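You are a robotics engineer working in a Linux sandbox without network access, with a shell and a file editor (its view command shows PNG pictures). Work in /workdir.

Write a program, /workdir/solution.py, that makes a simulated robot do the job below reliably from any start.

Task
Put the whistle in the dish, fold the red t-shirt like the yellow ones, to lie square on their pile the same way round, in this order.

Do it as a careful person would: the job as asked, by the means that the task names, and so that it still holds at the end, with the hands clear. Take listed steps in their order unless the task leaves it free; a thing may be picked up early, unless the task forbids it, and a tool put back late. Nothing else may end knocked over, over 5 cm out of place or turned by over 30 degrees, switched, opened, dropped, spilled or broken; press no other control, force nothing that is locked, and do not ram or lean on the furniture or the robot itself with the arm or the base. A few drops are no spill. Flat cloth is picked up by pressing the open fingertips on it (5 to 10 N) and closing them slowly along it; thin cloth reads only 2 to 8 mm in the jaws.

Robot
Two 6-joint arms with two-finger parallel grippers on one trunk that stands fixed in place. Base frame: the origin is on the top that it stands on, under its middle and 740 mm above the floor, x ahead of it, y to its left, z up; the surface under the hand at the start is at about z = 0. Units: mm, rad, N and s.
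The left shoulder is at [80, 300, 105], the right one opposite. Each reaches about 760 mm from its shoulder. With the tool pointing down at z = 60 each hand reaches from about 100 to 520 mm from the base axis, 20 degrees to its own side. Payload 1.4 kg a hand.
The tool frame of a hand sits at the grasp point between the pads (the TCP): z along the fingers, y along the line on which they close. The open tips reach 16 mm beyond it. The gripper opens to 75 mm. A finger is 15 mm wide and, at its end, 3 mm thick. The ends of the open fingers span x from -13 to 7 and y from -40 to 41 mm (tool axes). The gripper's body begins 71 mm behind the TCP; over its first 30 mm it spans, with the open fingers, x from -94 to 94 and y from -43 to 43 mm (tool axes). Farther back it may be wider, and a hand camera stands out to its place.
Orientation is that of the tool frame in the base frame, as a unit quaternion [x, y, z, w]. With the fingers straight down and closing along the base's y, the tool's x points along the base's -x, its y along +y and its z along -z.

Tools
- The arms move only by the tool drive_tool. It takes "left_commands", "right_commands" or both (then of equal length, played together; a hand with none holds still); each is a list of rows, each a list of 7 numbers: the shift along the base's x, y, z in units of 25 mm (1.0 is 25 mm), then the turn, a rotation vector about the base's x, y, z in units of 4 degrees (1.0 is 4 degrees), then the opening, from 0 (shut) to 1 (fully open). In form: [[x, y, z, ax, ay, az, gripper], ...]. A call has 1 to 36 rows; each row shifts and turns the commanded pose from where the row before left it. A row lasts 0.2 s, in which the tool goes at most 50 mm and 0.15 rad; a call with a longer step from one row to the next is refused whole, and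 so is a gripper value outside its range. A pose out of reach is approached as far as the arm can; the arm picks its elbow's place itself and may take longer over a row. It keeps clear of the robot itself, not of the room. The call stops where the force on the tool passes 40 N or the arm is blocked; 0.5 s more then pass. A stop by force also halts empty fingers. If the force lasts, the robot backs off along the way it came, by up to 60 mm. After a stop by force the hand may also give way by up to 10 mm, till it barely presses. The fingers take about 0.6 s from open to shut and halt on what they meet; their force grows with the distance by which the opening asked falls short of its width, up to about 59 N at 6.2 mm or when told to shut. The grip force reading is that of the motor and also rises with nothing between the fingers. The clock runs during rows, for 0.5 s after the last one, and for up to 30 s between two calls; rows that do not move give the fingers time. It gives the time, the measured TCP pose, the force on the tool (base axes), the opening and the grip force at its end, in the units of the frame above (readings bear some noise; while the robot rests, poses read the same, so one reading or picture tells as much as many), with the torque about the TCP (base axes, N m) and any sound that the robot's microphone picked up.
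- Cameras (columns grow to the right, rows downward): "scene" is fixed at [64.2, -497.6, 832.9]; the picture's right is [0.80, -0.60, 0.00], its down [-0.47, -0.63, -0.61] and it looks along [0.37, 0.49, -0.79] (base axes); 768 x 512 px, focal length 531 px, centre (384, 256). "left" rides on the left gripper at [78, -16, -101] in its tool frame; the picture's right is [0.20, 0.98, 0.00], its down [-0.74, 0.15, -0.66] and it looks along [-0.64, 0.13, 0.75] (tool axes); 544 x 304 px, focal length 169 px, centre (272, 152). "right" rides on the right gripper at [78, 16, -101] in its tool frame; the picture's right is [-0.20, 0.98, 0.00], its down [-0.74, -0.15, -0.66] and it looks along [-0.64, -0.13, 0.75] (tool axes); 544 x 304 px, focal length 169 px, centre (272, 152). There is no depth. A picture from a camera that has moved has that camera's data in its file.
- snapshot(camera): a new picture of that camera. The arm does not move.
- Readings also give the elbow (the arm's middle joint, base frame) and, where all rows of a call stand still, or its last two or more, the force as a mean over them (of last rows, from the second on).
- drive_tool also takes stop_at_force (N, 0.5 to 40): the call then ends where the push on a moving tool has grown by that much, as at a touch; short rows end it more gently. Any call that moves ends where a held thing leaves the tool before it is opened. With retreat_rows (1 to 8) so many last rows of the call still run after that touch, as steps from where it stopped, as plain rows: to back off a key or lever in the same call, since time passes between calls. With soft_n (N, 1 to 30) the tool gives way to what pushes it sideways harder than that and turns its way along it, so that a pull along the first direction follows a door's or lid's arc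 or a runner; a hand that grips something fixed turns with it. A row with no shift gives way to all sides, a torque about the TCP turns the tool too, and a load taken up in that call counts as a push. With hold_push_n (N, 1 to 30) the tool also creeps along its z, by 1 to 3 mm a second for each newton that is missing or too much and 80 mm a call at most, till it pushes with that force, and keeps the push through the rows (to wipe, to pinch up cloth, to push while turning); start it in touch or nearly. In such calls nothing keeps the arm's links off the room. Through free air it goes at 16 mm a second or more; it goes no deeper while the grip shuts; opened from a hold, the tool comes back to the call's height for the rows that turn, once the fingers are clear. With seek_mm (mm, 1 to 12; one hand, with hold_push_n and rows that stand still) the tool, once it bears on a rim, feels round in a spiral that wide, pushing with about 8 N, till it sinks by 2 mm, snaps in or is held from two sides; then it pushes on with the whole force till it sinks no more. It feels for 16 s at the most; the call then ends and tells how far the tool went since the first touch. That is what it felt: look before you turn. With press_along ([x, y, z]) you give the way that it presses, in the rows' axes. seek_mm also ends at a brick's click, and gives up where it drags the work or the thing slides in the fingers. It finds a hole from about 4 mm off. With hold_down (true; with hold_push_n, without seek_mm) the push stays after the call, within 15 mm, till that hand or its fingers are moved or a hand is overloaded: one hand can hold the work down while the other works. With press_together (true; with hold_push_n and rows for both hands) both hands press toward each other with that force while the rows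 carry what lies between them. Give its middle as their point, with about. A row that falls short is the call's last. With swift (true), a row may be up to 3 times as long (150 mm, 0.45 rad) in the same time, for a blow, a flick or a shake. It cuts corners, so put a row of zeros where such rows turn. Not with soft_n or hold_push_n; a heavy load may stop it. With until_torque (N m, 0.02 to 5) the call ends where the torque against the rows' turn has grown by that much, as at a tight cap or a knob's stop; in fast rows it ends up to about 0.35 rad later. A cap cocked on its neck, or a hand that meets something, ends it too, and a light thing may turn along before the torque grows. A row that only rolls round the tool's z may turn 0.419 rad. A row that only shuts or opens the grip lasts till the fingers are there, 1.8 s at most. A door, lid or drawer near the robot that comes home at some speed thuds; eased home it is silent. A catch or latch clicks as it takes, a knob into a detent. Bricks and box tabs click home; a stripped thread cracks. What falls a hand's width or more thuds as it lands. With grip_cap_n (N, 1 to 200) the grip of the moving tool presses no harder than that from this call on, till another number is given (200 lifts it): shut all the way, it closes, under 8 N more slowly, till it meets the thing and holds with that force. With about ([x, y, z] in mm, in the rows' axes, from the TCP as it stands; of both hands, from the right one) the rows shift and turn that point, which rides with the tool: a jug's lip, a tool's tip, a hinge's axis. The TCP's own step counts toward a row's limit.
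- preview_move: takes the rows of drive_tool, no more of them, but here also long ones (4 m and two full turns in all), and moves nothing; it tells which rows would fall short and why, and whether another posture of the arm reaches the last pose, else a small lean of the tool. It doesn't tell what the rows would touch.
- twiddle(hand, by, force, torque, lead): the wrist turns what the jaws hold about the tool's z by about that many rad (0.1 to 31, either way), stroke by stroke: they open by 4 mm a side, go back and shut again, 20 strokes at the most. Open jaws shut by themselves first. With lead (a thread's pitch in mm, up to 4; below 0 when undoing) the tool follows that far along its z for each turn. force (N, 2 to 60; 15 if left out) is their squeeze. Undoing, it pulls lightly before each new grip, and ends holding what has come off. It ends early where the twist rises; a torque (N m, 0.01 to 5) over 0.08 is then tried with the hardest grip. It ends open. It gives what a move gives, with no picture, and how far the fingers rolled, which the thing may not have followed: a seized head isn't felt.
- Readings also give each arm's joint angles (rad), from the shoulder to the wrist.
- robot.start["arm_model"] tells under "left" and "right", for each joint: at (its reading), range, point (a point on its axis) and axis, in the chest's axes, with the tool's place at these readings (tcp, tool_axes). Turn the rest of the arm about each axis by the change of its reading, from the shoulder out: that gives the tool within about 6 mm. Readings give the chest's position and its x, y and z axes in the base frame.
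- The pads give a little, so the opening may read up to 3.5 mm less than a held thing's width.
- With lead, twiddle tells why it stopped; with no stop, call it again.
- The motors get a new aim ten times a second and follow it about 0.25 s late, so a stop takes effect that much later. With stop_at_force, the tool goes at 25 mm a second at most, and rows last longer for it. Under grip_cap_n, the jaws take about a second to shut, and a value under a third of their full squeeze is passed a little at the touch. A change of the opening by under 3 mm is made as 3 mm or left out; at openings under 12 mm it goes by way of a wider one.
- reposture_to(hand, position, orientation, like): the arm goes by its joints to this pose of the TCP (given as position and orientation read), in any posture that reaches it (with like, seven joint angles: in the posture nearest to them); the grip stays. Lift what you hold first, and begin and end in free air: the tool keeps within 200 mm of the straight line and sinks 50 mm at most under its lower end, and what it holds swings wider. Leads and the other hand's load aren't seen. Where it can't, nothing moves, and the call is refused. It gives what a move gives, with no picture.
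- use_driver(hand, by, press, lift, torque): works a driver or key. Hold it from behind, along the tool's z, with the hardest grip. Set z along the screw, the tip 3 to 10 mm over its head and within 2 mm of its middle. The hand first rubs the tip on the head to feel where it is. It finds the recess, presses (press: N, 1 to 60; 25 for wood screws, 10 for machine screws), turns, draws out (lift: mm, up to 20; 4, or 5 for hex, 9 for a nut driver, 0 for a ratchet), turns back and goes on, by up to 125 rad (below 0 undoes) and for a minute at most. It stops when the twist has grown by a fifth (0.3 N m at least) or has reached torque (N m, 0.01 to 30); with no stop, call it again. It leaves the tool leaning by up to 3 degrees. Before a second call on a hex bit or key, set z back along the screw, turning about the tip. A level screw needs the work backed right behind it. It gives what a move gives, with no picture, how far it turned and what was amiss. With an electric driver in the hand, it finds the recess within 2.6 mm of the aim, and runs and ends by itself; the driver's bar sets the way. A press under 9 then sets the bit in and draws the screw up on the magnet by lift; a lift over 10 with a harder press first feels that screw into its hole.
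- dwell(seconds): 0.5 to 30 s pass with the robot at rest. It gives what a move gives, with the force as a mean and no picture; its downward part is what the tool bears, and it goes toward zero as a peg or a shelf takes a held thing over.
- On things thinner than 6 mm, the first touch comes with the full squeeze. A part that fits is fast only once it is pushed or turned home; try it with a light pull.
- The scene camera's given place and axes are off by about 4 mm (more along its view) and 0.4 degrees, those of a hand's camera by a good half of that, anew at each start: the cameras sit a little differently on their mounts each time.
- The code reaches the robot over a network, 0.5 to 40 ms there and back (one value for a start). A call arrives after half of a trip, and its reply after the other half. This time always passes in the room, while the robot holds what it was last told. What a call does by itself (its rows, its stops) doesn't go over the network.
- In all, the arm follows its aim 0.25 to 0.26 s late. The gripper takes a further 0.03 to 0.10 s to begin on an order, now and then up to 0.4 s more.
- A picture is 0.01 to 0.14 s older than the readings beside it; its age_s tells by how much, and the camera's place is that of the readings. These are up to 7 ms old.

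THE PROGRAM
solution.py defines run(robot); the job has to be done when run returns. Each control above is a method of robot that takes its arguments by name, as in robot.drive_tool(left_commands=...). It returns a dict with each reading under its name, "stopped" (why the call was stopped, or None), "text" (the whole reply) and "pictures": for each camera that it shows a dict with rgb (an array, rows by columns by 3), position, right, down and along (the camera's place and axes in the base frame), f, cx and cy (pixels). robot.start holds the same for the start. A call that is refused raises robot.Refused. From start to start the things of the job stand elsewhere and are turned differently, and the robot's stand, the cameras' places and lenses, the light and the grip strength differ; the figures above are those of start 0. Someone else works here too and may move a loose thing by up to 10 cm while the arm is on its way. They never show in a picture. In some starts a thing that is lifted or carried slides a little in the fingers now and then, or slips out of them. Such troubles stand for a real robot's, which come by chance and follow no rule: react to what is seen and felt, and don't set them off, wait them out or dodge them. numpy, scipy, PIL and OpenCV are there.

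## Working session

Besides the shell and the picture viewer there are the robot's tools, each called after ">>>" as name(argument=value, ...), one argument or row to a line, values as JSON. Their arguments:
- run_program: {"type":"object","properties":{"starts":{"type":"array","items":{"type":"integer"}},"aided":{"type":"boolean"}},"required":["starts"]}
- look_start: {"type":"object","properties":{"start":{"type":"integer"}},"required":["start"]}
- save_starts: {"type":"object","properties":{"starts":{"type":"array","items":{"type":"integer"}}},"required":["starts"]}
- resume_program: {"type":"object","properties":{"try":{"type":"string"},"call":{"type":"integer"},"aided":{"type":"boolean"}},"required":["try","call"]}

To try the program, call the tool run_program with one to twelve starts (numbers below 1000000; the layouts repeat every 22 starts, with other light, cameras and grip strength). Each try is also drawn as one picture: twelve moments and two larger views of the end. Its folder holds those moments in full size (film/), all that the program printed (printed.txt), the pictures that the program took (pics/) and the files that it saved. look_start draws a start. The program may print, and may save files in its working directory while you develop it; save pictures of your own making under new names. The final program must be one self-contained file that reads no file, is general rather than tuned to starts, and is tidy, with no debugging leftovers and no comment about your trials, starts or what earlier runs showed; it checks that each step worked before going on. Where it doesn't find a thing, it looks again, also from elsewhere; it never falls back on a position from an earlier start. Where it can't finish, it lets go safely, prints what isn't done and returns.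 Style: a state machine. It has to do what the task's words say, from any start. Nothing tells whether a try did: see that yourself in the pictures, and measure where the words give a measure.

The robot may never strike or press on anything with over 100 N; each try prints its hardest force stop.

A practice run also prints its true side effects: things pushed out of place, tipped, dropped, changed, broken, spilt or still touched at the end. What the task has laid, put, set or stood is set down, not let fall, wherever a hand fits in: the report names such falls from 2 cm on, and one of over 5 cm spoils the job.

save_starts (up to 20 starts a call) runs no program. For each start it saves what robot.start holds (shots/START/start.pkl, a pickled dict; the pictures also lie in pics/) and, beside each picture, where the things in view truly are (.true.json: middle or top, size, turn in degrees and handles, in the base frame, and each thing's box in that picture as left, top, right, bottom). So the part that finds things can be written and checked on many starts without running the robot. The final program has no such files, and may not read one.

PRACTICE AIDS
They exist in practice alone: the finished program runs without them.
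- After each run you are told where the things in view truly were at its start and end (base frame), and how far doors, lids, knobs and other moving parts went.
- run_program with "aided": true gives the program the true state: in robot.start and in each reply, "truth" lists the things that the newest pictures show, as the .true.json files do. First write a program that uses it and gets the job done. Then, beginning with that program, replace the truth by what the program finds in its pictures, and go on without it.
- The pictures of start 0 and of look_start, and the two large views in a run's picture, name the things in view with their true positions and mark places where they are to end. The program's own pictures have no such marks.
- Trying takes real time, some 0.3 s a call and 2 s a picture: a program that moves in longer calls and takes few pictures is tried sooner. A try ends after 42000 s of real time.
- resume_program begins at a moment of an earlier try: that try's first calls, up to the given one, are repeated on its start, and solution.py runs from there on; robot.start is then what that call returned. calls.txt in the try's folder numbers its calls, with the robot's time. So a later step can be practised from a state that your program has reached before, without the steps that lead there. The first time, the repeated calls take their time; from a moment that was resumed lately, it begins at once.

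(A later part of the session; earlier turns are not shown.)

```bash
cd /workdir && sed -n 330,700p src/job.py
```

```text
        return self.plan.grasps({h: s._replace(point=self.reading(h, s.point)) for h, s in spots.items()}, *later)

    def plan_lift(self, lay):
        span = lay.spots["left"].point - lay.spots["right"].point
        swing = wrap(np.pi / 2 - bearing(span))
        ends = self.lay_ends(lay, lay.length)
        slack = max(lay.length - norm(span), 0) / 2
        tops = {h: self.lay_tops(lay, ends, 422)[h] + vec(0, sign * slack, 15) for h, sign in pair(-1, 1).items()}
        grasps, cost = self.plan_grasps(lay.spots, tops, swing)
        stops = self.plan.track({h: g.pose for h, g in grasps.items()}, [
            self.stop({h: at_height(lay.spots[h].point * (1 - s) + tops[h] * s, 14 + (tops[h][2] - 14) * rise) for h in HANDS},
                      {h: grasps[h].azimuth + swing * s for h in HANDS})
            for s, rise in ((0.02, 0.1), (0.15, 0.35), (0.35, 0.6), (0.55, 0.8), (0.8, 0.95), (1, 1))])
        return grasps, stops, {h: grasps[h].azimuth + swing for h in HANDS}, cost + self.plan.risk(stops)

    def can_lay(self, lay):
        if any(spot.point[0] > self.front - 20 or self.pile.holds(spot.point, 50) for spot in lay.spots.values()):
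            return False
        try:
            cost = self.plan_lift(lay)[-1]
        except Stuck:
            cost = np.inf
        log("option", lay.name, [s.point.round()[:2] for s in lay.spots.values()], round(cost, 2))
        return cost < 3.5

    def grasp(self, grasps, height=60):
        """Hover, make sure that the shirt still lies there, correct the aim by the hands' cameras, and take it.
        Returns how far from its spot each hand has taken the cloth."""
        aimed, offsets = {h: self.eyes.error(h, at_height(g.pose.position, 0)) for h, g in grasps.items()}, {}
        self.arms.hover({h: g.pose for h, g in grasps.items()}, height)
        for hand, grasp in grasps.items():
            picture = self.eyes.picture(hand)
            view, distance = View([picture], 6), norm(TABLE.points - grasp.pose.tip - aimed[hand])
            near = view.seen & (distance < 130) & (np.abs(self.cloth.depth) > 22)
            wrong = near & (view.red != self.cloth.mask) & ~TABLE.grown(self.cloth.print, 15)
            if wrong.sum() > 0.25 * near.sum() > 50 and not self.failures:
                raise Stuck("the shirt has moved")
            at_edge = norm(grasp.follow) > 5
            misses = MISSES * vec(1, picture.trust < 1, 0) @ turn(-grasp.bearing * UP)
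            miss = self.cloth.shift_in(view, TABLE.points[distance < 55], 0, misses) * at_edge
            error, twist = self.eyes.misreading(hand, self.arms.pose(hand).position)
            log("  aim", hand, (aimed[hand] - error).round(), np.degrees(twist).round(), "miss", miss.round(), picture.trust)
            grasps[hand] = self.plan.corrected(hand, grasp, (aimed[hand] - error) * vec(1, 1, 0) + miss, -twist)
            offsets[hand] = miss * (picture.trust == 1)
        self.arms.take(grasps)
        return offsets

    def lift(self, stops, pace):
        self.arms.play(self.arms.path(stops[0], pace=(30, 0.14), by_joints=True), slack=80)
        self.arms.settle(stops[0])
        self.arms.move(*stops[1:], pace=pace, by_joints=True)
        self.arms.check_hold(stops[0])

    def span(self):
        left, right = (self.arms.pose(h).tip for h in HANDS)
        return norm(left + self.eyes.error("left", left) - right - self.eyes.error("right", right))

    def stretch(self, length):
        """Part the hands until the cloth is taut or this long. Returns how far apart they can be."""
        arms = self.arms
        while (before := self.span()) < length - 8:
            step = min((length - before) / 2, 13)
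            arms.move({h: arms.aim[h]._replace(position=arms.aim[h].position + sign * step * Y)
                       for h, sign in pair(1, -1).items()})
            pull = (arms.read("right", "force") - arms.read("left", "force"))[1] / 2
            if pull > 8 or self.span() - before < 2 or (pull > 2.4 and self.span() - before < 1.5 * step):
                return self.span() - 8
        return min(self.span(), length)

    def lay(self):
        """Hang the shirt from two points and draw it toward the robot while it comes down."""
        arms, lay = self.arms, self.choice
        grasps, stops, azimuths, _ = self.plan_lift(lay)
        self.grasp(grasps)
        self.lift(stops, (70, 0.25))
        length = lay.length if lay.flap else self.stretch(lay.length)
        ends = self.lay_ends(lay, length)
        tops = self.lay_tops(lay, ends, ends["right"][0] + lay.drop + 84)
        x = min(self.front + 44, *(self.plan.within_reach(h, p)[0] for h, p in tops.items()))
        tops = self.lay_tops(lay, ends, x)
        log("lay", length, ends, tops)
        stops = [self.stop({h: p + (tops[h] - p) * s for h, p in ends.items()}, azimuths) for s in (1, 0.75, 0.5, 0.25, 0)]
        if lay.flap:
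            stops += [self.stop({**ends, "left": ends["left"] + lay.flap * vec(ahead, 0, up)}, azimuths, {"left": 0.8 * ahead * Y})
                      for ahead, up in ((0.4, 0.12), (0.8, -0.05), (1, -0.3))]
        stops = self.plan.track(arms.aim, stops)
        rows = arms.path(stops[0], pace=(48, 0.2), by_joints=True)
        rows += rows[-1:] * 4
        arms.play(rows + arms.through(stops[1:], rows[-1], pace=(55, 0.22), by_joints=True))
        arms.check_hold(HANDS)
        arms.release(HANDS, brushes={"left": X} if lay.flap else {})
        return self.did(lay.name)

    def drag_spots(self):
        """Where one hand may take the shirt, the best first: a loose end, else anywhere inside its outline."""
        cloth = self.cloth
        beside = self.table() & ~self.pile.holds(TABLE.points, 55) & ~self.dish.holds(TABLE.points, 35)
        if self.failures < 2:
            if not self.history:
                tip = cloth.extreme(Y)
            else:
                tip = cloth.ends()[0] if self.history[-1] == "drag" else cloth.extreme(X)
            if TABLE.sample(beside, tip[None]):
                yield self.spot(tip, play=1.0)
        for area, z, angle in ((beside, 0, 2.0 * len(self.history)),
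                               (self.pile.holds(TABLE.points, -30), PILE_TOP, self.pile.yaw + np.pi)):
            depth = np.minimum(cloth.depth, self.front - 35 - TABLE.points[..., 0]) * area
            inner = TABLE.points[depth > np.clip(depth.max() - 5, 15, 28)]
            for k in range(4 if len(inner) else 0):
                way = heading(angle + 2.0 * (self.failures + k))
                yield Spot.pinch(at_height(inner[(inner @ way).argmax()], z))

    def plan_drag(self):
        top = vec(335, self.left_limit() - 90, 555)
        end = top - vec(5, 520, 531)
        for spot in self.drag_spots():
            up = [at_height(spot.point * (1 - s) + top * s, z + spot.point[2] * (1 - s))
                  for s, z in ((0, 65), (0.1, 205), (0.4, 390), (1, top[2]))]
            try:
                grasps, cost = self.plan_grasps({"right": spot}, {"right": top})
                if cost < 3.5:
                    return grasps, self.plan.track({"right": grasps["right"].pose}, [
                        self.stop({"right": p}, {"right": grasps["right"].azimuth})
                        for p in up + [top + (end - top) * s for s in (0.25, 0.5, 0.75, 1)]])
            except Stuck:
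                continue
        raise Stuck("the shirt is out of reach")

    def drag_out(self):
        """Lift the shirt by one point and lay it out in a line, so that a far corner comes to its end."""
        grasps, stops = self.plan_drag()
        self.grasp(grasps, 100)
        self.lift(stops[:4], (90, 0.28))
        self.arms.move(*stops[4:], pace=(65, 0.25), by_joints=True)
        self.arms.check_hold(["right"])
        self.arms.release(["right"], 0.45)
        return self.did("drag")

    # ---- Folding

    def first_fold(self):
        """A point of the folded edge, the direction across the shirt, and how far in the collar's middle and the hem's corner lie."""
        fit = self.fit
        near = [self.cloth.extreme(-fit.rotation[:, 0], fit.place(vec(-FOLD_U, y, 0)), 60) for y in (-340, -50)]
        across = np.cross(unit(near[1] - near[0]), UP)
        return near[0], across, *((fit.place(np.array([(0, -412, 0), (150, 0, 0)])) - near[0]) @ across)

    def half_folded(self):
        if self.fit.shape is not SIDEWAYS or self.cloth.face_up:
            return False
        collar, hem = self.first_fold()[2:]
        log("first fold: collar", collar, "hem", hem, self.cloth.area)
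        return self.fit.score > 0.62 and abs(collar - FOLD_U) < 22 and abs(hem - 146 - FOLD_U) < 32

    def squared(self, length, tolerance, widest):
        """Whether the shirt is a tidy rectangle of this length and of the pile's width."""
        box = self.cloth.box(np.pi / 2)
        log("squared", box, self.cloth.excess(box), self.cloth.cover(box))
        return (abs(2 * box.half[0] - length) < tolerance and 152 < 2 * box.half[1] < widest
                and self.cloth.excess(box).max() < 24 and self.cloth.cover(box) > 0.9)

    def dragged(self, drag):
        """How far the shirt's trailing end has truly come in a drag by about so much."""
        view, way = View([self.eyes.picture("scene")], 6), unit(drag)
        tail = (self.cloth.depth > -45) & ((TABLE.points - self.cloth.extreme(-way)) @ way < 70)
        moved = self.cloth.shift_in(view, TABLE.points[tail] + drag, drag, MISSES)
        log("dragged", drag, moved - drag)
        return moved

    def turn_over(self, spots, goals, drag=0 * X):
        """Carry two spots of an edge in an arc to their goals, like the page of a book; drag the shirt first."""
        onward = unit(sum(goals[h] - s.point for h, s in spots.items()) * vec(1, 1, 0))
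        spans = {h: (goals[h] - s.point) @ onward for h, s in spots.items()}

        def stop(grasps, angle, shift):
            share = np.interp(angle, (0.6, 2.6), (0, 1))
            return self.stop({h: goals[h] + shift - span * onward * (1 + np.cos(angle)) / 2
                              + min(0.45 * span, 150) * np.sin(angle) * UP for h, span in spans.items()},
                             {h: g.azimuth + share * flip_roll(g.bearing, onward) for h, g in grasps.items()},
                             dict.fromkeys(HANDS, 0.85 * share * np.cross(UP, onward)))

        def route(grasps, moved):
            pull, steps = drag + 16 * unit(drag), int(np.ceil(norm(drag) / 45))
            places = [(0.6, min(k / steps, 1) * pull) for k in range(steps + 2)] if steps else [(0.6, drag)]
            places += [(0.6 + (np.pi - 0.6) * s, pull + (moved - pull) * s) for s in np.linspace(0, 1, 9)[1:]]
            return self.plan.track({h: g.pose for h, g in grasps.items()}, [stop(grasps, *place) for place in places])

        later = ({h: p + drag for h, p in goals.items()}, 0.0, onward)
        self.rehearse(route(self.plan_grasps(spots, *later)[0], drag)[-1])
        grasps, cost = self.plan_grasps(spots, *later)
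        self.grasp(grasps)
        stops = route(grasps, drag)
        log("turn", [s.point.round() for s in spots.values()], goals, drag, cost, self.plan.risk(stops))
        poses([{h: g.pose for h, g in grasps.items()}] + stops)
        self.lift(stops[:-8] if drag.any() else stops, (35, 0.2))
        if drag.any():
            stops = route(grasps, self.dragged(drag))
            peek(self)
            self.arms.move(*stops[-8:], pace=(35, 0.2), by_joints=True)
            self.arms.check_hold(HANDS)
        self.arms.arrive(stops[-1])
        peek(self)
        self.arms.release(HANDS, brushes=dict.fromkeys(HANDS, onward))

    def fold_second_side(self):
        """Turn the far side over, a little farther at the hem than at the sleeve, which keeps it shut later on."""
        edge, across, collar, hem = self.first_fold()
        spots = pair(self.hem_corner(), self.spot(self.cloth.nearest_edge(self.fit.place(vec(236, -291, 0))),
                                                  self.fit.rotation @ heading(np.pi + 0.3), 23, play=0.3, tilt=0.15))
        pleats = np.clip(collar + 214 - (spots["right"].point - edge) @ across, 0, 20)
        widths = pair(np.clip(hem - 78, 142, 156), np.clip(2 * collar - 8, 159, 165) - pleats / 2)
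        log("second: d", [(s.point - edge) @ across for s in spots.values()], "collar", collar, "hem", hem)
        left, right = (s.point + (widths[h] - (s.point - edge) @ across) * across for h, s in spots.items())
        self.turn_over(spots, {h: mirrored(s.point, left, np.cross(unit(left - right), UP)) + 15 * UP for h, s in spots.items()})
        return self.did("second side")

    def fold_in_half(self):
        """Draw the strip by its hem to where both hands have room, and lay the hem on the shoulders."""
        box = self.cloth.box(np.pi / 2)
        along, sides = heading(box.yaw), pair(heading(box.yaw - np.pi / 2), heading(box.yaw + np.pi / 2))
        depth = 26 + 3 * self.failures
        spots = {h: Spot(self.cloth.inside_corner(along, side, depth, 22), box.yaw + np.pi + 0.1, 0.25, depth + 21.0,
                         (0.17, 0.08, 0), -0.25 * side * (h == "right")) for h, side in sides.items()}
        half = norm(spots["left"].point - spots["right"].point) / 2 + 3
        middle = box.centre - (box.half[0] - depth - 18) * along + 4 * sides["left"] + 20 * UP
        goals = {h: middle + half * side for h, side in sides.items()}
        distance = max(min(self.pile.corners()[:, 1].min() - 52, ROOMY_Y) - box.centre[1], 0)
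        ahead = np.clip(245 - box.centre[0] - distance * along[0], 0, 0.1 * distance)
        self.turn_over(spots, goals, distance * along + ahead * X)
        return self.did("half")

    def stack_route(self, box, grasps, points):
        """Stops for the hands that hold the folded shirt at these points: nine up and over to the pile, the rest down on it."""
        pile, along, out = self.pile, heading(box.yaw), heading(self.pile.yaw)
        start, collar = sum(points.values()) / 2, box.local(self.cloth.collar(box))
        offsets = {h: 1.03 * (p - start) for h, p in points.items()}
        hang, swing = box.local(start)[0] - collar[0], wrap(pile.yaw + np.pi - box.yaw)
        edge = pile.centre - FOLDED_HALF[0] * out + (0.3 * collar[1] - box.local(start)[1]) * np.cross(UP, out) + pile.top * UP

        def frame(swung, flipped):
            return turn(swing * swung * UP) @ turn(np.pi * flipped * np.cross(along, UP))

        def upright(z):
            """The place at this height over the pile that is nearest to its rear edge and within the left hand's reach."""
            place = edge - 12 * np.cross(UP, out) + z * UP
            tip = self.reading("left", place + frame(1, 0.5) @ offsets["left"])
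            return place + out * ((self.plan.within_reach("left", tip - 8 * out, 3) - tip) @ out - 4)

        def stop(centre, swung, flipped):
            ridges = {h: heading(g.bearing + np.pi / 2) for h, g in grasps.items()}
            return (self.stop({h: centre + frame(swung, flipped) @ offset for h, offset in offsets.items()},
                              {h: g.azimuth + swing * swung + flip_roll(g.bearing, -along) * flipped for h, g in grasps.items()},
                              dict.fromkeys(HANDS, 1.4 * np.cross(UP, out) * max(flipped - 0.5, 0)), 3),
                    {h: (ridges[h] @ g.pose.axes, frame(swung, flipped) @ ridges[h]) for h, g in grasps.items()})

        top, over, touch = start - 0.6 * hang * along + (hang + 90) * UP, upright(hang + 52), upright(hang - 2)
        end = edge + (100 + hang / 2) * out + 23 * UP
        places = [(start + (top - start) * vec(s * s, s * s, s), 0, s / 2) for s in (0.2, 0.45, 0.7, 1)]
        places += [(top + (over - top) * s, min(1.25 * s, 1), 0.5) for s in (0.2, 0.4, 0.6, 0.8, 1)]
        places += [(touch + (end - touch) * vec(s, s, s ** 1.25), 1, 0.5 + s / 2) for s in np.linspace(0, 1, 7)]
        log("route", list(points.values()), hang, pile, end)
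        return self.plan.track({h: g.pose for h, g in grasps.items()}, *zip(*(stop(*place) for place in places)))

    def stack(self):
        """Lift the folded shirt by its fold, set its collar on that of the pile and lay it down from there."""
        arms, box, depth = self.arms, self.cloth.box(np.pi / 2), 32 + 4 * self.failures
        pile = self.pile = self.search(find_pile, self.table(), keep(self, self.look_at_pile()))
        along, side, out, inward = heading(box.yaw), heading(box.yaw - np.pi / 2), heading(pile.yaw), box.yaw + np.pi + 0.17
        points = {h: self.cloth.rim(box.centre + aside * side, along) + depth * heading(inward) for h, aside in pair(60, -60).items()}
        spots = {h: Spot(points[h], inward, 0.15, depth + 22.0, (0.28, 0.2), lean * side) for h, lean in pair(-0.25, 0.45).items()}
        later = ({h: pile.centre + 75 * out + aside * np.cross(UP, out) for h, aside in pair(60, -60).items()},
                 wrap(pile.yaw + np.pi - box.yaw), -along)
        self.rehearse(self.stack_route(box, self.plan_grasps(spots, *later)[0], points)[-1])
        grasps, cost = self.plan_grasps(spots, *later)
        points = {h: points[h] + offset for h, offset in self.grasp(grasps).items()}
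        if min(map(arms.width, HANDS)) < 3.8 and self.failures < 2:
            raise Stuck("a hand does not hold all layers")
        stops = self.stack_route(box, grasps, points)
        log("stack", cost, self.plan.risk(stops))
        poses([{h: g.pose for h, g in grasps.items()}] + stops)
        self.lift(stops[:9], (35, 0.2))
        arms.arrive(stops[8])
        peek(self)
        arms.play(arms.through(stops[9:], pace=(28, 0.2), by_joints=True), slack=80)
        arms.check_hold(HANDS)
        arms.arrive(stops[-1])
        peek(self)
        arms.release(HANDS, 0.42, dict.fromkeys(HANDS, out))
        self.did("stack")
        return "check_pile"

    def check_pile(self):
        """A shirt that does not lie neatly on the pile is taken off and folded anew."""
        pictures = self.look_at_pile() + [self.eyes.picture("scene")]
        pictures[-1].trust = 0.05
        keep(self, pictures)
        self.cloth = Cloth(View(pictures, PILE_TOP + 10, 40))
        flaw = max(self.cloth.flaws(self.pile).values())
        log("ON PILE", self.cloth.box(self.pile.yaw), self.pile, flaw, self.cloth.flaws(self.pile))
        dump(self, pictures, PILE_TOP + 10, 40)
        if flaw >= min(FIRST_DEMAND + 0.04 * (self.history.count("stack") - 1), 1) and self.spent() < 0.72:
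            return "inspect"
        self.shirt_done = flaw < 1
        return "find_whistle" if self.shirt_done else "done"


def run(robot):
    Job(Traced(robot)).run()
```

```bash
cd /workdir && cat src/vision.py src/things.py
```

```text
class Grid:
    """Square cells over a part of the table; the first index runs along x, the second along y."""

    def __init__(self, low, high, cell):
        self.low, self.cell = at_height(low, 0), cell
        steps = [np.arange(a, b, cell) for a, b in zip(low[:2], high[:2])]
        self.points = np.stack(np.meshgrid(*steps, [0.0], indexing="ij"), axis=-1)[:, :, 0]

    def sample(self, image, points, order=0):
        index = np.moveaxis((points - self.low)[..., :2], -1, 0) / self.cell
        return ndimage.map_coordinates(image.astype(np.float32), index, order=order, mode="nearest")

    def depth(self, mask):
        """Distance to the outline of the mask: above zero inside it, below zero outside."""
        inside, outside = (cv2.distanceTransform(np.uint8(m), cv2.DIST_L2, 5) for m in (mask, ~mask))
        return np.where(mask, inside - 0.5, 0.5 - outside) * self.cell

    def disc(self, radius):
        size = 2 * int(radius / self.cell + 0.5) + 1
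        return cv2.getStructuringElement(cv2.MORPH_ELLIPSE, (size, size))

    def opened(self, mask, radius):
        return cv2.morphologyEx(np.uint8(mask), cv2.MORPH_OPEN, self.disc(radius)) > 0

    def closed(self, mask, radius):
        return cv2.morphologyEx(np.uint8(mask), cv2.MORPH_CLOSE, self.disc(radius)) > 0

    def grown(self, mask, radius):
        return cv2.dilate(np.uint8(mask), self.disc(radius)) > 0

    def rectangle(self, mask):
        """The tightest rectangle round a mask, with the bearing of its long side."""
        centre, size, angle = cv2.minAreaRect(np.float32(self.points[mask][:, :2]))
        angle = np.radians(angle) + (np.pi / 2 if size[0] < size[1] else 0)
        return Block(at_height(centre, 0), wrap(angle, np.pi), (vec(max(size), min(size)) + self.cell) / 2, 0.0)

    def hull(self, mask):
        cells = np.int32(np.argwhere(mask)[:, ::-1])
        return cv2.fillConvexPoly(np.zeros(mask.shape, np.uint8), cv2.convexHull(cells), 1) > 0


TABLE = Grid((40, -800), (680, 500), 2.5)


def blobs(mask):
    """The connected parts of a mask, largest first."""
    labels, count = ndimage.label(mask)
    sizes = np.bincount(labels.ravel())[1:]
    return [labels == k + 1 for k in np.argsort(-sizes)[:min(count, 8)]]


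def detail(image, mask):
    """An image without its noise and its slow changes, within a mask."""
    fine, coarse = (cv2.GaussianBlur(np.float32(image * mask), (0, 0), spread)
                    / (cv2.GaussianBlur(np.float32(mask), (0, 0), spread) + 1e-6) for spread in (1.2, 7))
    return (fine - coarse) * mask


class Picture:
    """A camera picture, with the robot's own parts blanked out."""

    def __init__(self, data, balls, radii, gripper=None):
        self.rgb = np.float32(data["rgb"])
        self.position = np.array(data["position"], float)
        self.axes = np.array([data["right"], data["down"], data["along"]], float)
        self.focal, self.centre = data["f"], vec(data["cx"], data["cy"]) - 0.5
        self.neutral, self.trust = np.zeros(3), 1.0
        self.clear = np.full(self.rgb.shape[:2], 255, np.uint8)
        for pixel, depth, radius in zip(*self.project(balls), radii):
            if depth > radius + 20:
                stretch = np.hypot(1, norm(pixel - self.centre) / self.focal)
                cv2.circle(self.clear, np.int32(pixel).tolist(), int((radius + 8) * self.focal / depth * stretch), 0, -1)
        if gripper is not None:
            hull = cv2.convexHull(np.int32(self.project(gripper)[0]))
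            cv2.fillConvexPoly(self.clear, hull, 0)
            cv2.polylines(self.clear, [hull], True, 0, 9)

    def project(self, points):
        local = (points - self.position) @ self.axes.T
        return self.centre + self.focal * local[..., :2] / np.maximum(local[..., 2:], 1), local[..., 2]

    def flatten(self, grid, z):
        """Logarithms of the colours seen on the level z, against the table top's own, and how well
        each cell is seen (0: not at all)."""
        points = grid.points + z * UP
        pixels, depth = self.project(points)
        pixels = np.float32(np.clip(pixels, -9, 9999))
        colours = cv2.remap(self.rgb, pixels, None, cv2.INTER_LINEAR, borderMode=cv2.BORDER_REPLICATE)
        seen = (cv2.remap(self.clear, pixels, None, cv2.INTER_LINEAR) == 255) & (depth > 1)
        distance = norm(points - self.position)
        steepness = (self.position[2] - z) / distance
        quality = seen * (steepness > 0.35) * steepness ** 2 * self.focal / distance
        return np.log(colours + 8) - self.neutral, self.trust * quality

    def table_colour(self):
        """The commonest grey on the table, or None where too little of it shows."""
        colours, quality = self.flatten(TABLE, 0)
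        colours = colours[(quality > 0) & (np.abs(TABLE.points[..., 0] - 305) < 195)]
        colours = colours[np.abs(np.diff(colours)).max(axis=1) < 0.25]
        return np.median(colours, axis=0) if len(colours) > 500 else None


class View:
    """What pictures show on one level, sorted by colour; each cell comes from those that see it best."""

    def __init__(self, pictures, z, choosy=3):
        colours, quality = (np.array(a) for a in zip(*(picture.flatten(TABLE, z) for picture in pictures)))
        weights = (quality / (quality.max(axis=0) + 1e-9))[..., None] ** choosy
        colours = (colours * weights).sum(axis=0) / (weights.sum(axis=0) + 1e-9)
        self.seen = quality.max(axis=0) > 0
        self.light = colours.mean(axis=-1)
        red_green, green_blue = colours[..., 0] - colours[..., 1], colours[..., 1] - colours[..., 2]
        self.grey = self.seen & (np.abs(red_green) < 0.22) & (np.abs(green_blue) < 0.22)
        self.red = self.seen & (red_green - green_blue > 0.35) & (red_green > 0.45)
        self.yellow = self.seen & (green_blue - red_green > 0.25) & (green_blue > 0.45)
        self.warmth = self.seen * np.minimum(red_green + green_blue, 4 * np.minimum(red_green, green_blue + 0.05))
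        self.whiteness = self.seen * (self.light - np.abs(red_green) / 2 - np.abs(green_blue))
        self.bare = self.grey & (np.abs(self.light) < 0.4)

    def grain(self):
        """The fine pattern of the bare table top, and where that shows."""
        bare = ~TABLE.grown(~self.bare, 8)
        return np.clip(detail(self.light, bare), -0.05, 0.05), bare


class Eyes:
    """Takes pictures, and finds where a hand camera truly is from the pattern of the table top."""

    POLE = np.outer(np.arange(30, 900, 25), UP)
    POLE_RADII = np.where(POLE[:, 2] < 130, 45, 18)
    ARM_RADII = np.maximum(Kinematics.RADII, 38)

    def __init__(self, arms):
        self.arms = arms
        self.neutral = {}
        self.grain, self.weight = np.zeros((2,) + TABLE.points.shape[:2], np.float32)
        self.errors = {h: [] for h in HANDS}

    def picture(self, camera):
        data = self.arms.robot.snapshot(camera=camera)["pictures"][camera]
        balls = [self.arms.kin[h].balls(self.arms.joints(h))[:12 if h == camera else None] for h in HANDS]
        radii = [self.ARM_RADII[:len(b)] for b in balls]
        picture = Picture(data, np.vstack(balls + [self.POLE]), np.concatenate(radii + [self.POLE_RADII]),
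                          self.gripper_hull(camera) if camera in HANDS else None)
        if self.neutral.get(camera) is None:
            self.neutral[camera] = picture.table_colour()
        if self.neutral[camera] is not None:
            picture.neutral = self.neutral[camera]
        if camera in HANDS:
            tcp, axes = self.arms.pose(camera).position, picture.axes
            local = axes @ (tcp - picture.position)
            if self.register(picture):
                self.errors[camera].append((tcp, picture.position + local @ picture.axes - tcp,
                                            turn_between(axes.T, picture.axes.T)))
            else:
                picture.trust = 0.3
                picture.position = picture.position + self.error(camera, tcp)
        return picture

    def misreading(self, hand, point):
        """The shift and the turn by which a hand near this point truly differs from how it is read."""
        if not self.errors[hand]:
            return np.zeros((2, 3))
        known = np.array(self.errors[hand])
        return np.average(known[:, 1:], axis=0, weights=1 / (norm(known[:, 0] - point) ** 2 + 30 ** 2) ** 2)

    def error(self, hand, point):
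        return self.misreading(hand, point)[0] * vec(1, 1, 0)

    def gripper_hull(self, hand):
        pose, half = self.arms.pose(hand), self.arms.width(hand) / 2
        outline = ((5, half + 3, 12), (-14, half + 3, 16), (-2, half + 22, -62), (-80, half + 30, -55),
                   (-10, 62, -75), (-10, 55, -105), (-80, 55, -130))
        return pose.position + np.array([(x, side * y, z) for side in (-1, 1) for x, y, z in outline]) @ pose.axes.T

    def learn(self, picture):
        """Add the table's pattern from a picture of known pose, where none is known yet."""
        pattern, bare = View([picture], 0).grain()
        new = bare & (self.weight == 0) & (picture.trust == 1)
        self.grain[new], self.weight[new] = pattern[new], 1

    def matches(self, picture, reach):
        """Points of the table as the picture places them, and where their pattern truly lies."""
        pattern, bare = View([picture], 0).grain()
        padded, side, pairs = np.pad(self.grain, reach), 12, []
        for i in range(side, len(bare) - side, 7):
            for j in range(side, len(bare[0]) - side, 7):
                patch = np.s_[i - side:i + side, j - side:j + side]
                if bare[patch].mean() > 0.7 and self.weight[patch].mean() > 0.6:
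                    window = padded[i - side:i + side + 2 * reach, j - side:j + side + 2 * reach]
                    _, score, _, at = cv2.minMaxLoc(cv2.matchTemplate(window, pattern[patch], cv2.TM_CCOEFF_NORMED))
                    if score > 0.45:
                        pairs.append(TABLE.points[i, j] + np.outer((0, TABLE.cell), vec(at[1] - reach, at[0] - reach, 0)))
        return np.swapaxes(np.reshape(pairs, (-1, 2, 3)), 0, 1)

    def register(self, picture):
        """Correct the picture's pose; tells whether that worked."""
        position, axes, change = picture.position, picture.axes, np.zeros(6)

        def pose(change):
            return position + 9 * change[:3], axes @ turn(0.06 * change[3:]).T

        def misses(change):
            place, turned = pose(change)
            world = rays @ turned
            return (place - world * place[2] / world[:, 2:] - true)[:, :2]

        def residuals(change, spread):
            miss = misses(change)
            return np.append(miss / np.hypot(spread, norm(miss))[:, None], change / 2)

        for reach, spreads in ((24, (25, 10, 5)), (8, (5, 3)), (4, (3,))):
            seen, true = self.matches(picture, reach)
            if len(seen) < 12:
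                break
            rays = (seen - picture.position) @ picture.axes.T
            for spread in spreads:
                change = optimize.least_squares(residuals, change, args=(spread,), max_nfev=30).x
            picture.position, picture.axes = pose(change)
        else:
            if (norm(misses(change)) < 3).sum() > max(10, 0.6 * len(seen)) and np.abs(change).max() < 4:
                return True
        picture.position, picture.axes = position, axes
        return False


WHISTLE_HALF, DISH_HALF, PILE_HALF = vec(27, 11), vec(51, 36), vec(108, 88)
WHISTLE_TOP, DISH_TOP, PILE_TOP = 22.0, 18.0, 50.0
FOLDED_HALF = vec(114, 94)


def find_box(strength, seen, levels, half, limit):
    """The patch that stands out in strength and comes nearest to a rectangle of this size, or None."""
    best, area = None, 4 * half.prod() / TABLE.cell ** 2
    for level in levels:
        labels, _ = ndimage.label(strength > level, np.ones((3, 3)))
        sizes = np.bincount(labels.ravel())
        for label in np.flatnonzero((sizes > 0.3 * area) & (sizes < 2 * area)):
            patch = labels == label
            box, hull = TABLE.rectangle(patch), TABLE.hull(patch)
            around = TABLE.grown(hull, 12) & ~TABLE.grown(hull, 5)
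            misfit = (np.abs(box.half - half).sum() + 30 * max(0.85 - hull.sum() * TABLE.cell ** 2 / (4 * box.half.prod()), 0)
                      + 25 * (strength[around] > level - 0.08).mean() + 25 * max(0.8 - seen[around].mean(), 0))
            if misfit < limit:
                best, limit = box, misfit
    return best


def find_whistle(pictures, area):
    view = View(pictures, WHISTLE_TOP / 2)
    cloth = TABLE.grown(TABLE.opened(view.red | view.yellow, 20), 12)
    top = TABLE.grown(TABLE.opened(view.grey & (view.light > -0.4), 8), 45)
    strength = np.where(area & top & view.seen & ~cloth, view.warmth, 9)
    box = find_box(strength, view.seen, np.arange(0.25, 1.3, 0.1), WHISTLE_HALF, 17)
    return box and box._replace(top=WHISTLE_TOP)


def find_dish(pictures, area):
    view = View(pictures, DISH_TOP - 2)
    cloth = TABLE.closed(TABLE.opened(view.red | view.yellow, 15), 60)
    box = find_box(view.whiteness * (area & ~cloth), view.seen, np.arange(0.08, 0.6, 0.05), DISH_HALF, 11)
    return box and box._replace(top=DISH_TOP)


def footprint(pictures, colour, levels, area):
    """The rectangle that a thick flat thing of this colour covers on all of the levels, or None."""
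    parts = [blobs(TABLE.closed(TABLE.opened(getattr(View(pictures, z), colour) & area, 4), 15)) for z in levels]
    common = all(parts) and np.all([TABLE.hull(part[0]) for part in parts], axis=0)
    return TABLE.rectangle(common) if np.any(common) else None


def find_pile(pictures, area):
    """The yellow pile, with its yaw pointing from the collar to the fold, or None."""
    box = footprint(pictures, "yellow", (PILE_TOP - 4, 14), area)
    if box is None or np.abs(box.half - PILE_HALF).max() > 14:
        return None
    view = View(pictures, PILE_TOP - 4)
    printed = box.local(TABLE.points[box.holds(TABLE.points, -20) & view.seen & ~view.yellow])[:, 0]
    return box._replace(yaw=wrap(box.yaw + np.pi * (printed.mean() < 0)), top=PILE_TOP) if len(printed) else None


def front_edge(pictures):
    """How far ahead the table top reaches."""
    bare = blobs(TABLE.opened(View(pictures, 0).bare, 8))
    return np.percentile(TABLE.points[bare[0]][:, 0], 99.5) + 12
```

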